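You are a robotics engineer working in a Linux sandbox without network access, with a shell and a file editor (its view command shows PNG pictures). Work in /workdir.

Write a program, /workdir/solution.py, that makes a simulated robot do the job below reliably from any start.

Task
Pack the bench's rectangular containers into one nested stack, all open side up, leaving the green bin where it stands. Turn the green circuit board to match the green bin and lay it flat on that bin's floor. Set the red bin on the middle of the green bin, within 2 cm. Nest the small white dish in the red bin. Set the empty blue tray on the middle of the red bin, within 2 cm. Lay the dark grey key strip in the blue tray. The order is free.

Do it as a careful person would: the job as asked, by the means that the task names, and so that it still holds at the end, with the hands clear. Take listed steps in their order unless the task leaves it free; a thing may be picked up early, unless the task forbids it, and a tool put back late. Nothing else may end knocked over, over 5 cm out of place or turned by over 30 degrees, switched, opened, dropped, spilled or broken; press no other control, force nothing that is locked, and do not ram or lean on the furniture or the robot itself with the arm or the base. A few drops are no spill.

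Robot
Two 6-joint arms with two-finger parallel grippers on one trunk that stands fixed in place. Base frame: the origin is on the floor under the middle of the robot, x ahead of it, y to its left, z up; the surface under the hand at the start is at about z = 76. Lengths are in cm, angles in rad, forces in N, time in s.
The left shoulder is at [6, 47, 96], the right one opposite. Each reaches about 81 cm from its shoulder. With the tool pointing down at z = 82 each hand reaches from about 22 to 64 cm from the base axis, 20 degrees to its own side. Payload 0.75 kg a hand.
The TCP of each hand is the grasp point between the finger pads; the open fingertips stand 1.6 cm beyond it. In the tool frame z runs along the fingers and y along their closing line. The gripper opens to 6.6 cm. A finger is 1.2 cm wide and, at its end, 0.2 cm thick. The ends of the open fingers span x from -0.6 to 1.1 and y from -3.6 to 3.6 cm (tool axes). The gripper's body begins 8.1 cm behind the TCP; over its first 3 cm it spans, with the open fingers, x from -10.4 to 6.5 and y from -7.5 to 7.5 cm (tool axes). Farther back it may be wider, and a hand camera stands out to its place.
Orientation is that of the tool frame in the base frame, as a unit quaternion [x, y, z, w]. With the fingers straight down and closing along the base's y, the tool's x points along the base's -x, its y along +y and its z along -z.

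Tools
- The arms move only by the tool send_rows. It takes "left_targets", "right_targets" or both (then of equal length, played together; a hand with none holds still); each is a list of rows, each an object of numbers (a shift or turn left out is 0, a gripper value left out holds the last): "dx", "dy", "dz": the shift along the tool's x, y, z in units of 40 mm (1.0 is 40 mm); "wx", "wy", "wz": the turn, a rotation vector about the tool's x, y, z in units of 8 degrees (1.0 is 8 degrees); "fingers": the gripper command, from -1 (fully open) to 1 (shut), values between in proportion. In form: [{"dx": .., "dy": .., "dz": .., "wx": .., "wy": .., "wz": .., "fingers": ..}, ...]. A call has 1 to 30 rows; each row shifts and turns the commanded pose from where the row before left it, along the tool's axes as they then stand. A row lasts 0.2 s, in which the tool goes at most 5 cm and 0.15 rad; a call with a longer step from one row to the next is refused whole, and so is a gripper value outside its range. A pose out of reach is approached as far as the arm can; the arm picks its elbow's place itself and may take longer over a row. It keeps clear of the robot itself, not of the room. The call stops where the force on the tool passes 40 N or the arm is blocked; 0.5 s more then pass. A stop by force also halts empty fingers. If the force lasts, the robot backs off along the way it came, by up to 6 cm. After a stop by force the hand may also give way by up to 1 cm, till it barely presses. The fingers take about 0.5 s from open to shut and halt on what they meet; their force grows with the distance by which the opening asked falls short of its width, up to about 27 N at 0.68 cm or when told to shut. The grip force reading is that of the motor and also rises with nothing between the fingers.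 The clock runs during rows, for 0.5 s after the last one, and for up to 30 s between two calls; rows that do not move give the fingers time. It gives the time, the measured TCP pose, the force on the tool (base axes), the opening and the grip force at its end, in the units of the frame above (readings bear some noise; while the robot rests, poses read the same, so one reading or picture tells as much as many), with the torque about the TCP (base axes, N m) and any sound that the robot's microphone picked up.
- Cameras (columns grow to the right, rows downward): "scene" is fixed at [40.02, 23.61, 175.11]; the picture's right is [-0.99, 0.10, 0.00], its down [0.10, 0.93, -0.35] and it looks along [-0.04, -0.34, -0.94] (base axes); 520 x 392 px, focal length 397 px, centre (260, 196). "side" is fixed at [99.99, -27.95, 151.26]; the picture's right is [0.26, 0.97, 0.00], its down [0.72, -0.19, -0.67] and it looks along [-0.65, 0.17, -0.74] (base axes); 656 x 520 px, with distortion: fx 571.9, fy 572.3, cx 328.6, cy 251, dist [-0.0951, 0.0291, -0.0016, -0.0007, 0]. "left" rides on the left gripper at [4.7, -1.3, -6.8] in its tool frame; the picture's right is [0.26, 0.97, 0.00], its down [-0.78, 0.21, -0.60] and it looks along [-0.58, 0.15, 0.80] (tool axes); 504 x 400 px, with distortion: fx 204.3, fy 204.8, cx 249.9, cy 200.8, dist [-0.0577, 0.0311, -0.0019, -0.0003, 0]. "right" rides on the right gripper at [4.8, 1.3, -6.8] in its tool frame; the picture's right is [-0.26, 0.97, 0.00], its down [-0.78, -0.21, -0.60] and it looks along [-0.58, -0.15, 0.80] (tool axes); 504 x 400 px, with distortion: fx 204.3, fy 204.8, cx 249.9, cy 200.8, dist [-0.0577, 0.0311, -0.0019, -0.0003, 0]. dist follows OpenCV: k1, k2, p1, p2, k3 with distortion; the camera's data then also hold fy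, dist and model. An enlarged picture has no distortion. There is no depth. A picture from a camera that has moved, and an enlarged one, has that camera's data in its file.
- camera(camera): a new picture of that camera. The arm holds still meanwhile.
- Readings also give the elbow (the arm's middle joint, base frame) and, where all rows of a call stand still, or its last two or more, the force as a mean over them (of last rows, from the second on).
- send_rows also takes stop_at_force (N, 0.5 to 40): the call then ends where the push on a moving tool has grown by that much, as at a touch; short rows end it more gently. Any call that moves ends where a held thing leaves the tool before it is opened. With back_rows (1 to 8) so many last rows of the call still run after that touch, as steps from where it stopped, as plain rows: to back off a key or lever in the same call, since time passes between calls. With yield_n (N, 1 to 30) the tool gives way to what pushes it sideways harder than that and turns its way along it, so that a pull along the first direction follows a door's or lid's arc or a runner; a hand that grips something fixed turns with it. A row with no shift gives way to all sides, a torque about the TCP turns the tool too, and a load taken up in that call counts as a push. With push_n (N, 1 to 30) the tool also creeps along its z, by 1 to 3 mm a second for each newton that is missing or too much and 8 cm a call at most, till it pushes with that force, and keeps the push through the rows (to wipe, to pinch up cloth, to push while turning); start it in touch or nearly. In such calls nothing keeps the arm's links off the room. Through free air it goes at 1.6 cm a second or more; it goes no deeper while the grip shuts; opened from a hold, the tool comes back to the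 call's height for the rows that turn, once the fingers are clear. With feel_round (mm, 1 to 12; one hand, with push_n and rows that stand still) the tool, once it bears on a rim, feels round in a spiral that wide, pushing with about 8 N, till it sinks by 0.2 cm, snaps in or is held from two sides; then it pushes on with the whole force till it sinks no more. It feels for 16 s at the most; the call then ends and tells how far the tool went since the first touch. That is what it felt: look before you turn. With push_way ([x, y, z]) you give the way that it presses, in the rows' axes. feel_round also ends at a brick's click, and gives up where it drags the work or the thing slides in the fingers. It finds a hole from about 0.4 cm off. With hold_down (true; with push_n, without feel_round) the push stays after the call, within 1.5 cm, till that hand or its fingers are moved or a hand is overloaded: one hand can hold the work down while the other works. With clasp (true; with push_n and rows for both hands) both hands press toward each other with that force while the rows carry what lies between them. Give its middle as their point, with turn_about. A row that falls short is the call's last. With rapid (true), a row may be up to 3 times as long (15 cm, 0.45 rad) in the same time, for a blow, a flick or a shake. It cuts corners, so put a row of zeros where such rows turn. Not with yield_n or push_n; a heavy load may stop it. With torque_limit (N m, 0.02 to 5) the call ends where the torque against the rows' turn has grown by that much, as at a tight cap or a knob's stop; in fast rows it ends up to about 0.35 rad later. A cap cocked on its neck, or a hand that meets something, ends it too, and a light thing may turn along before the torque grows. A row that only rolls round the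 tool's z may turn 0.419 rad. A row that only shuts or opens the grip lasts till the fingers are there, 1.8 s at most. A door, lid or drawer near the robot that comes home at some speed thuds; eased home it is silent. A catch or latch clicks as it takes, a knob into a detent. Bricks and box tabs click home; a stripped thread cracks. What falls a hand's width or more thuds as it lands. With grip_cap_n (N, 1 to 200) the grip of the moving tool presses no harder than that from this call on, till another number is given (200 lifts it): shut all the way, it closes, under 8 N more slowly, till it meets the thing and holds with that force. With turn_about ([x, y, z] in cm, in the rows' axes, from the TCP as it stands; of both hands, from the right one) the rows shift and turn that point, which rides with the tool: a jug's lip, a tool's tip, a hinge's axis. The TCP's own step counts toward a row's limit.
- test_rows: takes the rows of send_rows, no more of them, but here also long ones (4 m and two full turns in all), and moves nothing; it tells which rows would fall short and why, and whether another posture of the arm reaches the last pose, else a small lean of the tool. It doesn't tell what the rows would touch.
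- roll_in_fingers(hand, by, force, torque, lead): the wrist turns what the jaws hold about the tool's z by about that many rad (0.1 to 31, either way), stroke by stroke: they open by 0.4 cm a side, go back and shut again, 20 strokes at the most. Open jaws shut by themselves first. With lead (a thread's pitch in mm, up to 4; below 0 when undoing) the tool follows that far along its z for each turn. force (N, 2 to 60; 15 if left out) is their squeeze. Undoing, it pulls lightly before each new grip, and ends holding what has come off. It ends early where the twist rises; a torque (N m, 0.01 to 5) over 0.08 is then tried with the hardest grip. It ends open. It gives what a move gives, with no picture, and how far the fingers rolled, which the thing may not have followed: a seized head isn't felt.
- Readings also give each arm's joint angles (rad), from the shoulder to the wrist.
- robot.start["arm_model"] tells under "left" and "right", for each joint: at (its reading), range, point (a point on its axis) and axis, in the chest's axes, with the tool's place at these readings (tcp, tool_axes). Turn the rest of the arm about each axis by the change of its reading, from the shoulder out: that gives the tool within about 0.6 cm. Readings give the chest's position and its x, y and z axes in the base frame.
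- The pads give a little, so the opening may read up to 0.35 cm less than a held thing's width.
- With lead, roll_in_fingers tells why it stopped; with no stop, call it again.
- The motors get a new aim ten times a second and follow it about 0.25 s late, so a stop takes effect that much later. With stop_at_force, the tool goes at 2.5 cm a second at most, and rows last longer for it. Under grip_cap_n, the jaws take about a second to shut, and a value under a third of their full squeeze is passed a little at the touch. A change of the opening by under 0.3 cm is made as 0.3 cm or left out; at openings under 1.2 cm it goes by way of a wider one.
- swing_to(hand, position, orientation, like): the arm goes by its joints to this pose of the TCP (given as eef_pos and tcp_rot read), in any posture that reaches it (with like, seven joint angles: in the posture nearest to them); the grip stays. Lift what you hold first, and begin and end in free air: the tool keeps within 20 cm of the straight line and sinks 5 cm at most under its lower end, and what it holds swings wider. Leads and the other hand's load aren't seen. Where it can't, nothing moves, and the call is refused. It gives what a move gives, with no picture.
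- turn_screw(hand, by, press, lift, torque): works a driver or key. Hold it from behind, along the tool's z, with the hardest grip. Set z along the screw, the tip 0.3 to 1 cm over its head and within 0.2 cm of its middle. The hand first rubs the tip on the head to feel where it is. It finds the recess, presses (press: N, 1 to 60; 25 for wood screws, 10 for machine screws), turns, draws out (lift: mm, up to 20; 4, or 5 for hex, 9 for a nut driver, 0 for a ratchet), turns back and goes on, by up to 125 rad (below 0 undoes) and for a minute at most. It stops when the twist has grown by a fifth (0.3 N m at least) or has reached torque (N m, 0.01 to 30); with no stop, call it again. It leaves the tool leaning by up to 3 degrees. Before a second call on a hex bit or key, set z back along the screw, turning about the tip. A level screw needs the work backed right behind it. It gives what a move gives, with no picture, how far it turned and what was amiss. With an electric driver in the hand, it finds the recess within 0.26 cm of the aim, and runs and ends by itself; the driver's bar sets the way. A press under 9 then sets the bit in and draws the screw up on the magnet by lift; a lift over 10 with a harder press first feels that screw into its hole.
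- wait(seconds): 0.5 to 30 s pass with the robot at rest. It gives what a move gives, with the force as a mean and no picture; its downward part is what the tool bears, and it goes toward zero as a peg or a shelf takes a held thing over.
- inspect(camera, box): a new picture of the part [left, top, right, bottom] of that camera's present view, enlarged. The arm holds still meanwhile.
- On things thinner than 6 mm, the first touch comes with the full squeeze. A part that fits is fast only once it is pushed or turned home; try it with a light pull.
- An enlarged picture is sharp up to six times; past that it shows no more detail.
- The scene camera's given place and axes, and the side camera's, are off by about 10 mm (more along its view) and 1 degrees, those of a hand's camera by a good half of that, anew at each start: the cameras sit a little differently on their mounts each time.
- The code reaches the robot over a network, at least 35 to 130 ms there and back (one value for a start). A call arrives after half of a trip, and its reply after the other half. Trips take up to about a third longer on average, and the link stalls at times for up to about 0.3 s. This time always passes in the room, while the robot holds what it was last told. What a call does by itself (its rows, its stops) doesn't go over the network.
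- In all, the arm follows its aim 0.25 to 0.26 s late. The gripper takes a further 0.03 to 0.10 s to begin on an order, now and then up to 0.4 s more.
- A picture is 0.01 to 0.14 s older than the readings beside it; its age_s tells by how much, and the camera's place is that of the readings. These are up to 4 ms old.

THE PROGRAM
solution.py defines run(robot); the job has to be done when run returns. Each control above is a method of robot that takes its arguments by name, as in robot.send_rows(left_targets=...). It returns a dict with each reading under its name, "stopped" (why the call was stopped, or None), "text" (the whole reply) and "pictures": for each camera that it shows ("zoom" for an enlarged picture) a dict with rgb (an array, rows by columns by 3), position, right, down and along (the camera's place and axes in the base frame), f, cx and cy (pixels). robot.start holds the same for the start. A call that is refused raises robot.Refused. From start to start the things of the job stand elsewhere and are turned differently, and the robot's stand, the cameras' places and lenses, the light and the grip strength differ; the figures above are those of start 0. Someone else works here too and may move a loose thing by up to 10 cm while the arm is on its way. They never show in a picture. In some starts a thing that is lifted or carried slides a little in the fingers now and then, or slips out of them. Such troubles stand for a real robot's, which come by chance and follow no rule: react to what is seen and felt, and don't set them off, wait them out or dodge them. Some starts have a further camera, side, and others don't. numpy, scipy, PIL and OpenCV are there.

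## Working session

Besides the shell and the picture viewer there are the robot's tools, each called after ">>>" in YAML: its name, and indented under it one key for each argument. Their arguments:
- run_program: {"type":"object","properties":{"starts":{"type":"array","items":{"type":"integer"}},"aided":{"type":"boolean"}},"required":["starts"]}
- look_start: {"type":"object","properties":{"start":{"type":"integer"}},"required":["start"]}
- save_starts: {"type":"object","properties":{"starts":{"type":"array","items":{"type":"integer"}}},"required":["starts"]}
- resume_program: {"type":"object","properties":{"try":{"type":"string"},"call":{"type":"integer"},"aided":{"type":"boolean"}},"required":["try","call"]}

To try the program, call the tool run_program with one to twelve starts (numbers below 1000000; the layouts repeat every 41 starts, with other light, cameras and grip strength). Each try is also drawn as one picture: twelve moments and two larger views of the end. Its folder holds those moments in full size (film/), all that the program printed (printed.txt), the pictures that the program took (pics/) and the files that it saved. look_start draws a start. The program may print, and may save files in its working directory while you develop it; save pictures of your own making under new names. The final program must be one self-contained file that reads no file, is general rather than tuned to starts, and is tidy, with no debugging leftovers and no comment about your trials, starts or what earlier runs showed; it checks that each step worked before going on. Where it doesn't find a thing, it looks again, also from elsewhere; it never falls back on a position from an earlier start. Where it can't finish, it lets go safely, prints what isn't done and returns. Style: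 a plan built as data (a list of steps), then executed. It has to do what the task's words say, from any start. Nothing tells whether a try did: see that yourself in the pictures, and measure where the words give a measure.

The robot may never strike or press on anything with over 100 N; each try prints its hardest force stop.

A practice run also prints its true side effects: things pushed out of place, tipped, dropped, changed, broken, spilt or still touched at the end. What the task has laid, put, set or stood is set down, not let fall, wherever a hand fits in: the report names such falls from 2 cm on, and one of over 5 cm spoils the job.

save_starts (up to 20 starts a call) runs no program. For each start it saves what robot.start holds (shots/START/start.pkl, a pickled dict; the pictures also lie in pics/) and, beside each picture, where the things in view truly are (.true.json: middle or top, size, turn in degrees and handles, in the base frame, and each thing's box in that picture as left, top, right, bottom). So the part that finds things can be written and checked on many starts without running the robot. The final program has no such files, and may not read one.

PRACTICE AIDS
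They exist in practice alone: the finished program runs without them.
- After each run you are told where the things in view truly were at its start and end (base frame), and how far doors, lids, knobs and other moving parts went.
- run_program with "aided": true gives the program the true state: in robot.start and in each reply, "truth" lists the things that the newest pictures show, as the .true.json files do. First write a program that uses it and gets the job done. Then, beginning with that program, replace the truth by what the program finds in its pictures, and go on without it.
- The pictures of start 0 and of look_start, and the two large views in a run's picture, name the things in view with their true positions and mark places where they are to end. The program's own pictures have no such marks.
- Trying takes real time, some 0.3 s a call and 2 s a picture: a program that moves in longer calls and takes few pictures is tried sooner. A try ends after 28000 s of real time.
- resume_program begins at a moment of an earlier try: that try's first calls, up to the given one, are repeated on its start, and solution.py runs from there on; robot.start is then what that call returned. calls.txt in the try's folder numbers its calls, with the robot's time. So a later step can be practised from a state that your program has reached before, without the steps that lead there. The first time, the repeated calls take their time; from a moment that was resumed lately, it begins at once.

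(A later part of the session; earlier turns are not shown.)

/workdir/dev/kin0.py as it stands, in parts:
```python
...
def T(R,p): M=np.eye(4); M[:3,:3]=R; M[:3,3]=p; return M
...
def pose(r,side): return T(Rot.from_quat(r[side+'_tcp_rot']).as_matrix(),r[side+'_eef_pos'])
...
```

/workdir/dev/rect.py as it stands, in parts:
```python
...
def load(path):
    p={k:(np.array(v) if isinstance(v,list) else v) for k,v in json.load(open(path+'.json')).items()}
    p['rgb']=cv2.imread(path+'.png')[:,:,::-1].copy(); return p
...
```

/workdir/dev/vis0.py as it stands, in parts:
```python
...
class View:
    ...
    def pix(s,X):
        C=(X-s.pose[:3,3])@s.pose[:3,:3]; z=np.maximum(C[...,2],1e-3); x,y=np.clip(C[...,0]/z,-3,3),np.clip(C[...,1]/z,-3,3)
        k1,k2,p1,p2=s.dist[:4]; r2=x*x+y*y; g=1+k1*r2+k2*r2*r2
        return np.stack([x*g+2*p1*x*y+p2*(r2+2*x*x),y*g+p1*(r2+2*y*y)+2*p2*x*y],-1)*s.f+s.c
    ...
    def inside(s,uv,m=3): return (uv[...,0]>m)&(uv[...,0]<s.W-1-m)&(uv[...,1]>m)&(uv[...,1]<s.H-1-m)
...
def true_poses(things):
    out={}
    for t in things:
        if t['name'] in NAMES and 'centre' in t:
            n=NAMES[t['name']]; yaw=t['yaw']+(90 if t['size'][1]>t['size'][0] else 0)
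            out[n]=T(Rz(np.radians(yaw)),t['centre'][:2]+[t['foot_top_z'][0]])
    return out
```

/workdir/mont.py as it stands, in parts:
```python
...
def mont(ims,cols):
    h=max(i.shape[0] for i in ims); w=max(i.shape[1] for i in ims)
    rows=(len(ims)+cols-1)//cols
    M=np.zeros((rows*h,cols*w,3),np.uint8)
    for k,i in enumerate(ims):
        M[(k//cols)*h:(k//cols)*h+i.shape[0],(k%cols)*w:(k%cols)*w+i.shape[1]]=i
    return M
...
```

```bash
cd /workdir; ls; ls dev runs; cat dev/kin0.py
```

```text
dev
mont.py
pics
runs
shots
solution.py
start0
summ.py
viz
dev:
__pycache__
colors.py
kin0.py
rect.py
t_err.py
t_fric.py
t_model.py
vis0.py

runs:
004_start0
005_start0
006_start1
006_start11
006_start2
006_start3
006_start4
006_start5
import numpy as np, pickle
from scipy.spatial.transform import Rotation as Rot
def Rz(a): c,s=np.cos(a),np.sin(a); return np.array([[c,-s,0],[s,c,0],[0,0,1.]])
def Ry(a): c,s=np.cos(a),np.sin(a); return np.array([[c,0,s],[0,1,0],[-s,0,c]])
def Rx(a): c,s=np.cos(a),np.sin(a); return np.array([[1,0,0],[0,c,-s],[0,s,c]])
def T(R,p): M=np.eye(4); M[:3,:3]=R; M[:3,3]=p; return M
L1,L2,L3,OFF=30.594,30.0,19.98,0.1974
SH={'left':np.array([6,47,96.]),'right':np.array([6,-47,96.])}
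SG={'left':np.array([-1,1,1,-1,1,-1.]),'right':np.ones(6)}
def q6(side,j): return np.array(j)[[0,1,3,4,5,6]]*SG[side]
def fk(side,q):
    A=Rz(q[0]); e=SH[side]+A@Ry(q[1]+OFF)@[0,0,L1]
    F=A@Ry(q[1]+q[2]); w=e+F@[0,0,L2]
    R=F@Rz(q[3])@Ry(q[4])@Rz(q[5])
    return T(R,w+R[:,2]*L3)
def ik(side,M):
    R=M[:3,:3]; w=M[:3,3]-L3*R[:,2]-SH[side]
    az=np.arctan2(w[1],w[0]); r=np.hypot(w[0],w[1]); d=np.hypot(r,w[2])
    c=(d*d-L1*L1-L2*L2)/(2*L1*L2)
    if c>1: return None
    b=np.arccos(c)
    a=np.arctan2(r,w[2])-np.arctan2(L2*np.sin(b),L1+L2*np.cos(b))
    q1=a-OFF; q2=b+OFF
    W=(Rz(az)@Ry(q1+q2)).T@R
    q4=np.arccos(np.clip(W[2,2],-1,1)); q3=np.arctan2(W[1,2],W[0,2]); q5=np.arctan2(W[2,1],-W[2,0])
    return np.array([az,q1,q2,q3,q4,q5])
def pose(r,side): return T(Rot.from_quat(r[side+'_tcp_rot']).as_matrix(),r[side+'_eef_pos'])
def down(p,yaw=0,lean=0,roll=0):
    return T(Rz(np.radians(yaw))@Ry(np.pi-np.radians(lean))@Rx(np.radians(roll)),p)
class Dev:
    def __init__(s,robot):
        s.r=robot; s.last=robot.start; s.cmd={a:pose(robot.start,a) for a in SH}; s.log=[]
        s.note('start',robot.start)
    def note(s,tag,r):
        s.log.append(dict(tag=tag,r=r,cmd={a:s.cmd[a].copy() for a in SH},state={k:v for k,v in s.last.items() if k not in('pictures','truth')}))
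    def rows(s,side,G,step=3.0,turn=0.1,n=None):
        C=s.cmd[side]; w=Rot.from_matrix(C[:3,:3].T@G[:3,:3]).as_rotvec(); d=G[:3,3]-C[:3,3]
        n=n or max(1,int(np.ceil(max(np.linalg.norm(d)/step,np.linalg.norm(w)/turn))))
        out=[]; R=C[:3,:3]
        for i in range(n):
            dd=R.T@d/n/4; ww=w/n/np.radians(8)
            out.append(dict(dx=dd[0],dy=dd[1],dz=dd[2],wx=ww[0],wy=ww[1],wz=ww[2])); R=R@Rot.from_rotvec(w/n).as_matrix()
        return [{k:float(v) for k,v in o.items()} for o in out]
    def move(s,side,G,fingers=None,tag='move',kw={},**k):
        rows=s.rows(side,G,**k)
        if fingers is not None: rows[0]['fingers']=fingers
        while rows:
            r=s.r.send_rows(**{side+'_targets':rows[:30]},**kw); rows=rows[30:]
            if r['stopped']: print('STOPPED',r['stopped'])
        s.cmd[side]=G.copy(); s.last=r; s.note(tag,r); return r
    def grip(s,side,f,n=3,**kw):
        r=s.r.send_rows(**{side+'_targets':[{'fingers':f}]+[{}]*(n-1)},**kw); s.last=r; s.note('grip',r); return r
    def cam(s,c,tag='cam'):
        r=s.r.camera(camera=c); s.note(tag,r); return r['pictures'][c]
    def zoom(s,c,box,tag='zoom'):
        r=s.r.inspect(camera=c,box=[int(b) for b in box]); s.note(tag,r); return r['pictures']['zoom']
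    def zoom_at(s,c,X,half,tag='zoom'):
        p=s.r.start['pictures'][c]; d=np.asarray(X,float)-p['position']; z=d@p['along']
        u,v=p['cx']+p['f']*(d@p['right'])/z, p['cy']+p['f']*(d@p['down'])/z; h=p['f']*half/z
        H,W=p['rgb'].shape[:2]
        return s.zoom(c,[max(0,u-h),max(0,v-h*H/W),min(W,u+h),min(H,v+h*H/W)],tag)
    def save(s): pickle.dump(s.log,open('log.pkl','wb'))
if __name__=='__main__':
    for st in range(6):
        d=pickle.load(open(f'/workdir/shots/{st}/start.pkl','rb'))
        for a in SH:
            q=q6(a,d['arm_model'][a]['at']); M=fk(a,q)
            print(np.round(M[:3,3]-[0,0,96]-d['arm_model'][a]['tcp'],3),np.abs(M[:3,:3].T-d['arm_model'][a]['tool_axes']).max().round(4),np.round(ik(a,pose(d,a))-q,3))
```

```bash
cd /workdir; cat dev/vis0.py; cat solution.py
```

```text
import numpy as np, cv2
from scipy.spatial.transform import Rotation as Rot
from kin0 import Rz,Ry,Rx,T
def unit(v): return v/np.maximum(np.linalg.norm(v,axis=-1,keepdims=True),1e-9)
def app(M,P): return P@M[:3,:3].T+M[:3,3]
def inv(M): return T(M[:3,:3].T,-M[:3,:3].T@M[:3,3])
def nudge(M,d,pivot=None):
    pivot=M[:3,3] if pivot is None else pivot
    R=Rot.from_rotvec(d[3:]).as_matrix()
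    return T(R@M[:3,:3],pivot+R@(M[:3,3]-pivot)+d[:3])
def diff(A,B): return np.r_[A[:3,3]-B[:3,3],Rot.from_matrix(A[:3,:3]@B[:3,:3].T).as_rotvec()]
class View:
    def __init__(s,p):
        s.read=T(Rot.from_matrix(np.c_[p['right'],p['down'],p['along']]).as_matrix(),p['position']); s.pose=s.read.copy()
        s.rgb=cv2.GaussianBlur(p['rgb'].astype(np.float32),(0,0),0.6); s.raw=p['rgb']
        s.f=np.array([p['f'],p.get('fy',p['f'])]); s.c=np.array([p['cx'],p['cy']])-0.5; s.dist=p.get('dist',np.zeros(5))
        s.H,s.W=s.rgb.shape[:2]
    def pix(s,X):
        C=(X-s.pose[:3,3])@s.pose[:3,:3]; z=np.maximum(C[...,2],1e-3); x,y=np.clip(C[...,0]/z,-3,3),np.clip(C[...,1]/z,-3,3)
        k1,k2,p1,p2=s.dist[:4]; r2=x*x+y*y; g=1+k1*r2+k2*r2*r2
        return np.stack([x*g+2*p1*x*y+p2*(r2+2*x*x),y*g+p1*(r2+2*y*y)+2*p2*x*y],-1)*s.f+s.c
    def at(s,uv,img=None):
        uv=uv.astype(np.float32)
        return cv2.remap(s.rgb if img is None else img,uv[...,0],uv[...,1],cv2.INTER_LINEAR,borderMode=cv2.BORDER_REPLICATE)
    def inside(s,uv,m=3): return (uv[...,0]>m)&(uv[...,0]<s.W-1-m)&(uv[...,1]>m)&(uv[...,1]<s.H-1-m)
def ramp(x,a,b): return np.clip((x-a)/(b-a),0,1)
def hue_match(rgb,hue,half,sat):
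    h=cv2.cvtColor(np.ascontiguousarray(rgb,np.float32)/255,cv2.COLOR_RGB2HSV)
    return ramp(np.abs((h[...,0]-hue+180)%360-180),half*1.5,half)*ramp(h[...,1],sat*0.6,sat)*ramp(h[...,2],0.08,0.16)
def ring(L,W,r,step=0.4):
    P=[];N=[]
    for k in range(4):
        a,b=((L,W) if k%2==0 else (W,L)); R=Rz(k*np.pi/2)
        n=int((b-2*r)/step)
        for t in (np.arange(n)+.5)/n-.5: P.append(R@[a/2,t*(b-2*r),0]); N.append(R@[1,0,0])
        for t in (np.arange(3)+.5)/3*np.pi/2: d=np.array([np.cos(t),np.sin(t),0]); P.append(R@([a/2-r,b/2-r,0]+r*d)); N.append(R@d)
    return np.array(P),np.array(N)
UP=np.array([0,0,1.])
class Box:
    def __init__(s,name,size,hue,half,sat):
        s.name=name; s.size=np.array(size); s.P,s.N=ring(size[0],size[1],0.8); s.col=(hue,half,sat)
    def colour(s,rgb): return hue_match(rgb,*s.col)
    def edges(s,eye):
        P,N=s.P,s.N; H=s.size[2]; near=np.sum((eye-P)*N,1)>0; Tn=np.cross(UP,N)
        wall=np.sum((eye-P)*N,1)/np.linalg.norm(eye-P,axis=1)
        out=[(P[~near]+H*UP,Tn[~near],'step'),(P[near],Tn[near],'step')]
        k=wall>0.15
        out.append((P[k]+H*UP-0.1*N[k],Tn[k],'line'))
        for i in np.nonzero(near!=np.roll(near,1))[0]:
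            zs=np.arange(.4,H-.2,.4); p=P[i] if near[i] else P[i-1]
            if abs(wall[i]-wall[i-1])<1: out.append((p+zs[:,None]*UP,np.tile(UP,(len(zs),1)),'step'))
        return out
    def hides(s,eye,X):
        lo=np.array([-s.size[0]/2,-s.size[1]/2,0]); hi=lo+s.size
        d=X-eye; d=np.where(np.abs(d)<1e-9,1e-9,d); a=(lo-eye)/d; b=(hi-eye)/d
        t0=np.minimum(a,b).max(1); t1=np.maximum(a,b).min(1)
        return (t0<t1)&(t0<0.99)&(t1>0)
SHAPES={'red':Box('red',(18,11,6),0,18,.4),'green':Box('green',(18,11,6),135,22,.3),'tray':Box('tray',(16,10.5,2.2),217,14,.33)}
def measure(view,shape,M,reach,others=(),mask=None):
    eye=app(inv(M),view.pose[:3,3]); rows=[]
    mid=view.pix(app(M,shape.size*[0,0,.5]))
    for P,Tn,kind in shape.edges(eye):
        if not len(P): continue
        X=app(M,P); uv=view.pix(X); t=unit(view.pix(X+0.05*Tn@M[:3,:3].T)-uv); n=t[:,::-1]*[1,-1]
        n*=np.sign(np.sum(n*(uv-mid),1))[:,None]
        ok=view.inside(uv)
        for o,Mo in others: ok&=~o.hides(app(inv(Mo),view.pose[:3,3]),app(inv(Mo),X))
        if mask is not None: ok&=view.at(uv[None],mask)[0]<0.5
        if not ok.any(): continue
        P,uv,n,t=P[ok],uv[ok],n[ok],t[ok]
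        ss=np.arange(-reach-4,reach+4.01,.5)
        pts=uv[:,None]+ss[None,:,None]*n[:,None]
        prof=sum(view.at(pts+k*t[:,None]) for k in(-1,0,1))/3
        c=slice(8,-8); sh=lambda A,k:A[:,8+k:A.shape[1]-8+k]
        m=shape.colour(prof)
        if kind=='step':
            g=np.linalg.norm(sh(prof,1)-sh(prof,-1),axis=2)
            w=np.minimum(sh(m,-4),sh(m,-7))*(1-.8*np.minimum(sh(m,4),sh(m,7)))
        else:
            y=prof.sum(2)/1.7; g=np.maximum(np.minimum(sh(y,0)-sh(y,-5),sh(y,0)-sh(y,5)),0); w=np.minimum(sh(m,-5),sh(m,5))
            g=np.where(g>0,sh(y,0)-(sh(y,-4)+sh(y,4))/2,0)
        peak=np.zeros_like(g,bool); peak[:,1:-1]=(g[:,1:-1]>=g[:,:-2])&(g[:,1:-1]>g[:,2:])
        sc=peak*w*g/(g+12)*np.exp(-.5*(ss[c]/reach)**2)*view.inside(pts[:,c],2)
        j=np.clip(sc.argmax(1),1,g.shape[1]-2); i=np.arange(len(j))
        a,b,d=g[i,j-1],g[i,j],g[i,j+1]; off=ss[c][j]+.25*np.clip((a-d)/np.minimum(a-2*b+d,-1e-6),-1,1)
        rows.append(np.c_[P,uv+off[:,None]*n,n,sc[i,j],np.full(len(P),kind=='line')])
    return np.vstack(rows) if rows else np.zeros((0,9))
def finger_mask(view):
    v=view.rgb.max(2); d=((v<60)&(v-view.rgb.min(2)<22)).astype(np.uint8); d=cv2.morphologyEx(d,cv2.MORPH_OPEN,np.ones((3,3)))
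    n,lab=cv2.connectedComponents(d); keep=np.unique(lab[-20:]); 
    return cv2.dilate(np.isin(lab,keep[keep>0]).astype(np.float32),np.ones((7,7)))
def fit_cam(view,things,reaches=(16,12,8,5,3,2,2),sig=(1,1,1,.1,.1,.1),pivot=None,mask=None):
    prior=view.read; sig=np.array(sig)
    for reach in reaches:
        ms=[(measure(view,s,M,reach,[o for o in things if o[0] is not s],mask),M) for s,M in things]
        X=np.vstack([app(M,m[:,:3]) for m,M in ms]); m=np.vstack([m for m,M in ms])
        for it in range(5):
            uv=view.pix(X); r=np.sum((m[:,3:5]-uv)*m[:,5:7],1)
            G=np.stack([np.sum((view.pix(X+.01*e)-uv)*m[:,5:7],1)/.01 for e in np.eye(3)],1)
            J=-np.c_[G,np.cross(X-view.pose[:3,3],G)]
            c=max(reach*(1-it/6),1.2); w=m[:,7]*np.clip(1-(r/c)**2,0,1)**2
            A=J.T@(w[:,None]*J)+np.diag(1/sig**2); b=J.T@(w*r)-diff(view.pose,prior)/sig**2
            view.pose=nudge(view.pose,np.linalg.solve(A,b))
    return m,r,w,np.linalg.inv(A)
def draw(view,things,m=None,w=None,k=2):
    im=cv2.resize(view.raw[:,:,::-1],None,fx=k,fy=k,interpolation=cv2.INTER_CUBIC).copy()
    for s,M in things:
        for P,Tn,kind in s.edges(app(inv(M),view.pose[:3,3])):
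            for u in view.pix(app(M,P)):
                if view.inside(u): cv2.circle(im,tuple(np.round((u+.5)*k-.5).astype(int).tolist()),1,(0,255,255),-1)
    if m is not None:
        for u,ww in zip(m[:,3:5],w): cv2.circle(im,tuple(np.round((u+.5)*k-.5).astype(int).tolist()),1,(255,0,255) if ww>.05 else (0,0,0),-1)
    return im
NAMES={'red reject bin':'red','green tested bin':'green','key strip tray':'tray','screw dish':'dish','circuit board':'board','silicone key strip':'strip'}
def true_poses(things):
    out={}
    for t in things:
        if t['name'] in NAMES and 'centre' in t:
            n=NAMES[t['name']]; yaw=t['yaw']+(90 if t['size'][1]>t['size'][0] else 0)
            out[n]=T(Rz(np.radians(yaw)),t['centre'][:2]+[t['foot_top_z'][0]])
    return out
import sys; sys.path.insert(0,'/workdir/dev')
from kin0 import *
from vis0 import true_poses
def look_at(eye,target,spin=0):
    z=np.array(target,float)-eye; z/=np.linalg.norm(z); y=np.cross(z,[0,0,-1.]); y/=np.linalg.norm(y)
    return T(np.c_[np.cross(y,z),y,z],eye)
def run(robot):
    D=Dev(robot); tp=true_poses(robot.start['truth']); rng=np.random.default_rng(1)
    def jmove(a,q,still=0,tag='jm'):
        q0=ik(a,D.cmd[a]); n=max(2,int(np.abs(q-q0).max()/0.05)); rows=[]; C=D.cmd[a]
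        for i in range(1,n+1):
            G=fk(a,q0+(q-q0)*i/n); rows+=D.rows(a,G,step=4.9,turn=.149); D.cmd[a]=G
        rows+=[{}]*still
        while rows:
            r=robot.send_rows(**{a+'_targets':rows[:30]}); rows=rows[30:]
            if r['stopped']: print('STOP',r['stopped'])
        D.last=r; D.note(tag+a,r)
    jmove('left',ik('left',down([30,40,106],-20))); jmove('right',ik('right',down([28,-58,108],-20)))
    D.cam('scene','scene')
    c=(tp['green'][:3,3]+tp['dish'][:3,3])/2
    D.zoom_at('scene',c+[0,3,0],28,'scenezoom')
    for n in ['board','dish','strip']:
        if n in tp: D.zoom_at('scene',tp[n][:3,3],11,'zoom'+n)
    for a in ['right','left']:
        for i in range(26):
            while True:
                if a=='right': G=down([rng.uniform(30,60),rng.uniform(-42,-5),rng.uniform(90,100)],rng.uniform(-60,100),rng.uniform(-15,30),rng.uniform(-10,10))
                else: G=down([rng.uniform(35,58),rng.uniform(0,28),rng.uniform(87,98)],rng.uniform(-120,60),rng.uniform(-15,30),rng.uniform(-10,10))
                q=ik(a,G)
                if q is not None and q[2]>0.85 and q[4]<2.0: break
            jmove(a,q,tag='big')
            if i<6:
                if i>2: D.grip(a,[0,0,0,-.3,.3,.7][i])
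                D.cam(a,'survey')
                if i==5: D.grip(a,-1)
            q=q+rng.choice([-1,1],6)*[.03,.07,.05,.05,.05,.05]
            jmove(a,q,tag='small')
            r=robot.send_rows(**{a+'_targets':[{}]*3}); D.last=r; D.note('still'+a,r)
        jmove(a,ik(a,down([28,-58,108],-20) if a=='right' else down([30,40,106],-20)))
    D.save()
```

View /workdir/start0/pics/000_scene.png

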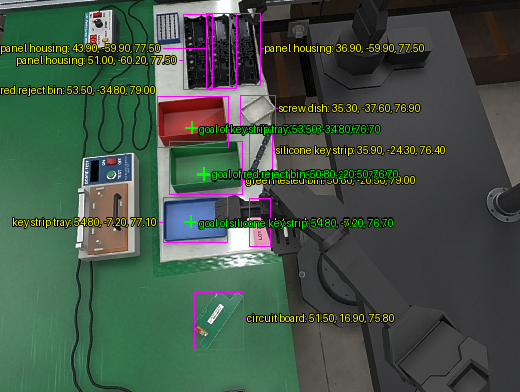

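```bash
cd /workdir; cat > dev/t_f1.py <<'E'
import sys; sys.path.insert(0,'/workdir/dev'); sys.path.insert(0,'/workdir')
from kin0 import *; import cv2
from mont import mont
L=pickle.load(open('runs/006_start1/log.pkl','rb'))
ims=[]
for e in L:
    if e['tag']=='survey':
        for a,p in e['r']['pictures'].items():
            print(a,e['state'][a+'_width'],p['f'],p['cx'],p['cy'],p['rgb'].shape,p['dist'])
            M=pose(e['state'],a); C=T(np.c_[p['right'],p['down'],p['along']],p['position'])
            print(np.round(np.linalg.inv(M)@C,3)[:3].tolist())
            ims.append(p['rgb'][:,:,::-1].copy())
cv2.imwrite('viz/f1.png',mont([ims[i] for i in (0,3,4,5,6,11)],3))
E
python dev/t_f1.py | head -8; cat mont.py
```

```text
right 6.59 204.3 249.9 200.8 (400, 504, 3) [-0.0577  0.0311 -0.0019 -0.0003  0.    ]
[[-0.258, -0.774, -0.578, 4.828], [0.966, -0.207, -0.154, 1.353], [-0.0, -0.598, 0.802, -6.857]]
right 6.59 204.3 249.9 200.8 (400, 504, 3) [-0.0577  0.0311 -0.0019 -0.0003  0.    ]
[[-0.258, -0.777, -0.575, 4.831], [0.966, -0.207, -0.153, 1.347], [0.0, -0.595, 0.804, -6.848]]
right 6.59 204.3 249.9 200.8 (400, 504, 3) [-0.0577  0.0311 -0.0019 -0.0003  0.    ]
[[-0.256, -0.776, -0.576, 4.65], [0.967, -0.206, -0.153, 1.313], [0.0, -0.596, 0.803, -6.845]]
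right 4.29 204.3 249.9 200.8 (400, 504, 3) [-0.0577  0.0311 -0.0019 -0.0003  0.    ]
[[-0.257, -0.775, -0.577, 4.699], [0.966, -0.207, -0.152, 1.342], [-0.002, -0.597, 0.802, -6.852]]
import cv2,numpy as np,pickle,sys
def mont(ims,cols):
    h=max(i.shape[0] for i in ims); w=max(i.shape[1] for i in ims)
    rows=(len(ims)+cols-1)//cols
    M=np.zeros((rows*h,cols*w,3),np.uint8)
    for k,i in enumerate(ims):
        M[(k//cols)*h:(k//cols)*h+i.shape[0],(k%cols)*w:(k%cols)*w+i.shape[1]]=i
    return M
if __name__=='__main__':
    cam=sys.argv[1]; ss=[int(x) for x in sys.argv[3:]]
    ims=[]
    for s in ss:
        d=pickle.load(open(f'shots/{s}/start.pkl','rb'))
        im=d['pictures'][cam]['rgb'][:,:,::-1].copy()
        cv2.putText(im,str(s),(5,20),0,0.7,(0,255,255),2)
        ims.append(im)
    cv2.imwrite(sys.argv[2],mont(ims,3 if cam=='side' else 4))
```

View /workdir/viz/f1.png

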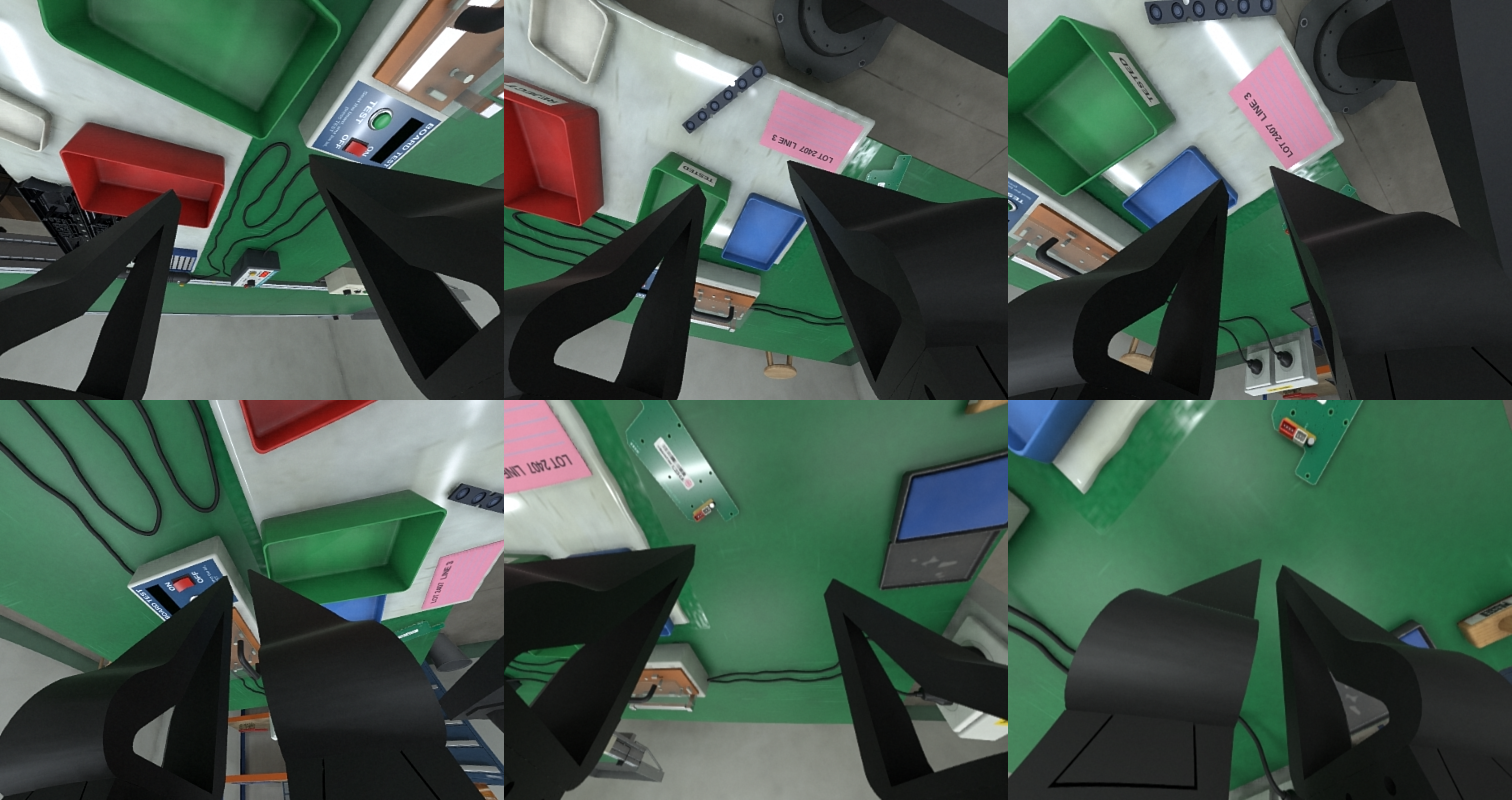

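```bash
cd /workdir; cat > dev/t_f2.py <<'E'
import sys; sys.path.insert(0,'/workdir/dev'); sys.path.insert(0,'/workdir')
from kin0 import *; import cv2
from vis0 import *
from mont import mont
name=sys.argv[1]; half=float(sys.argv[2])
ims=[]
for s in (1,2,3,4,5,11):
    L=pickle.load(open(f'runs/006_start{s}/log.pkl','rb')); tp=true_poses(L[0]['r']['truth']); k=0
    for e in L:
        if e['tag'] in('survey','zoom'+name,'scene') and name in tp:
            for a,p in e['r']['pictures'].items():
                v=View(p); X=tp[name][:3,3]; uv=v.pix(X); d=np.linalg.norm(X-v.pose[:3,3]); h=half*v.f[0]/d
                if v.inside(uv,h*.4) and (uv[1]<170 or e['tag']!='survey') and k<4:
                    M=np.array([[125/h,0,190-uv[0]*125/h],[0,125/h,125-uv[1]*125/h]])
                    ims.append(cv2.warpAffine(p['rgb'][:,:,::-1].copy(),M,(380,250),flags=cv2.INTER_CUBIC)); k+=1
cv2.imwrite(f'viz/f2{name}.png',mont(ims[:20],4))
E
python dev/t_f2.py dish 7; python dev/t_f2.py strip 8
```

```text
(no output)
```

View /workdir/viz/f2dish.png

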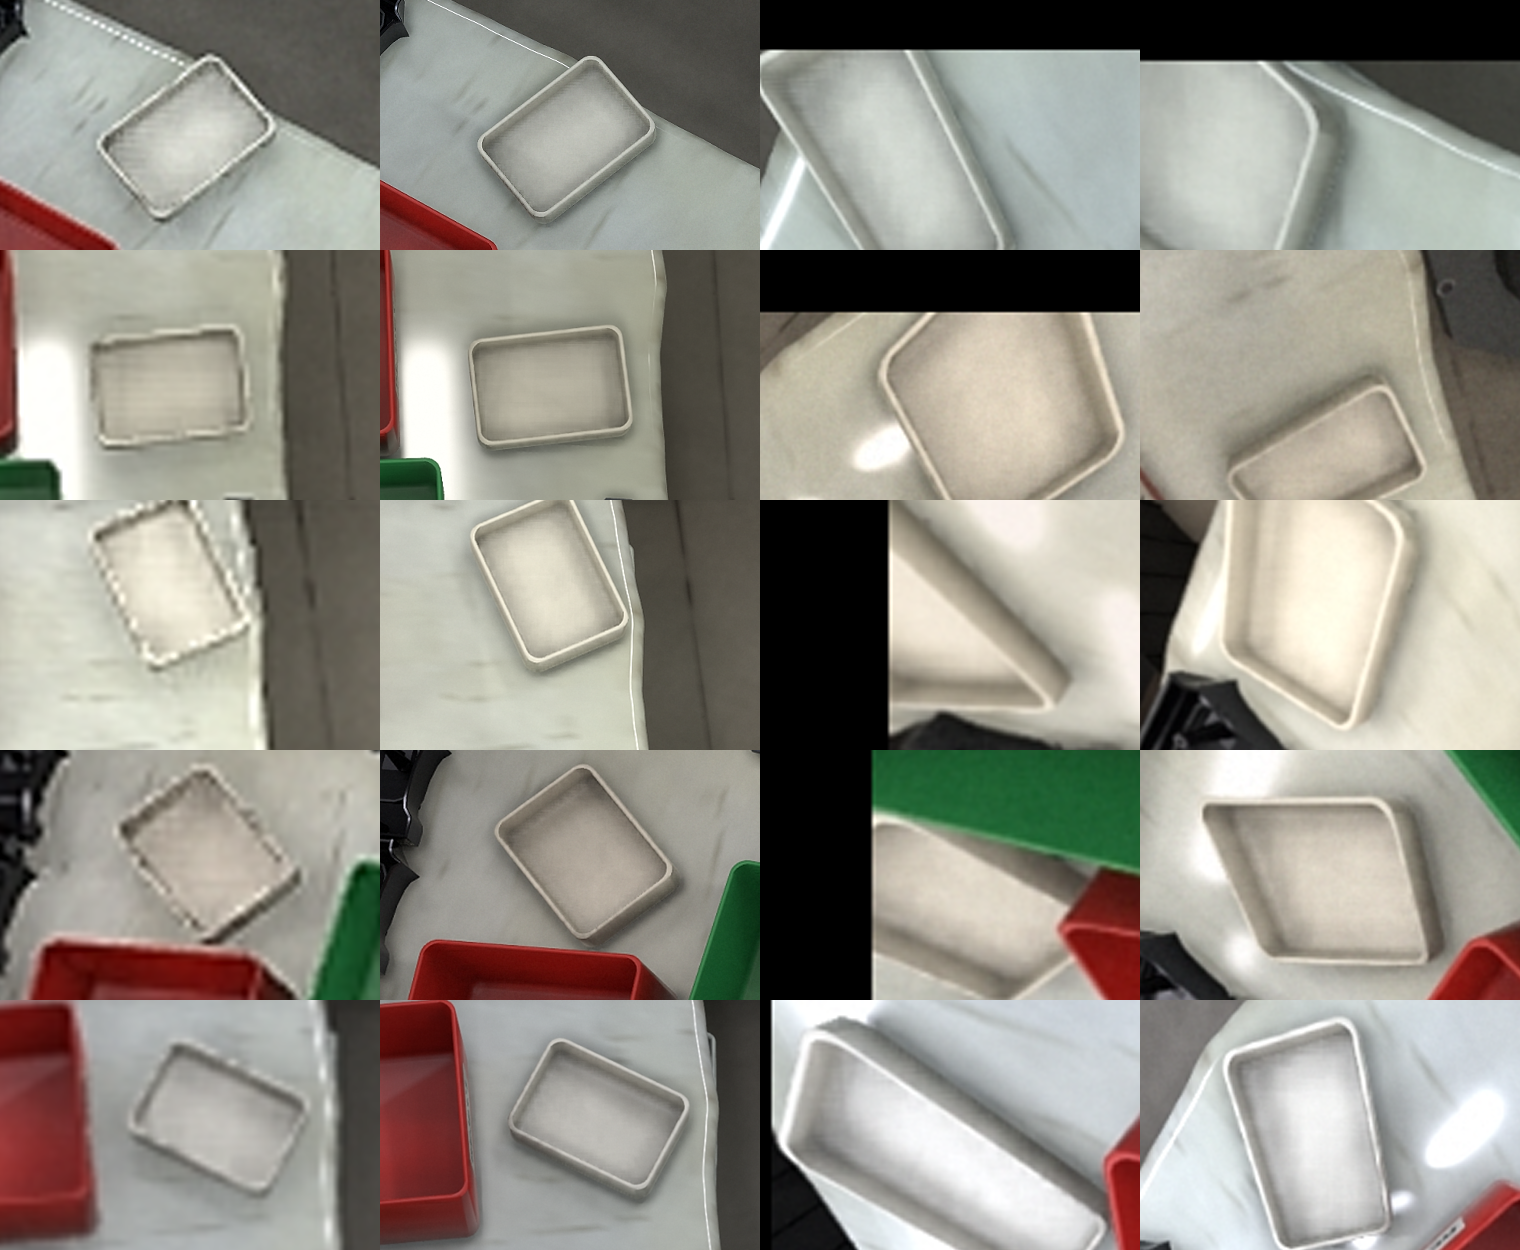

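View /workdir/viz/f2strip.png

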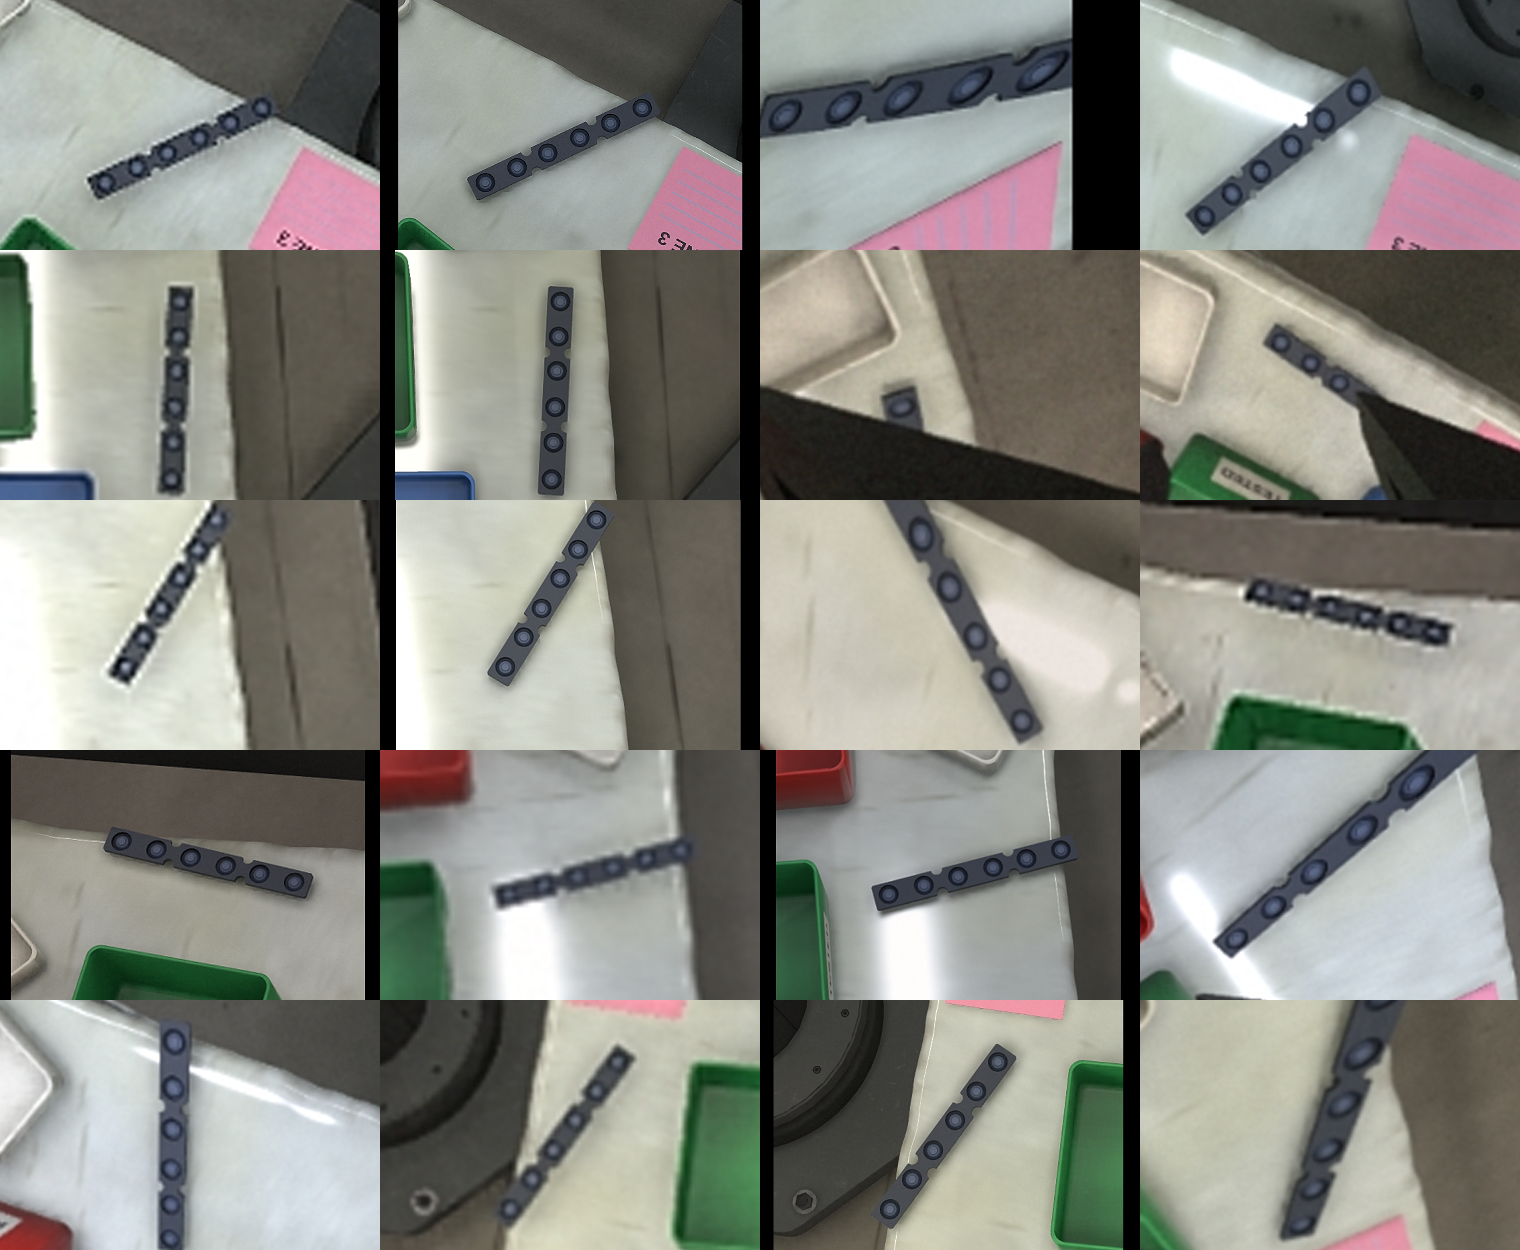

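```bash
cd /workdir; python dev/t_f2.py board 9
```

```text
(no output)
```

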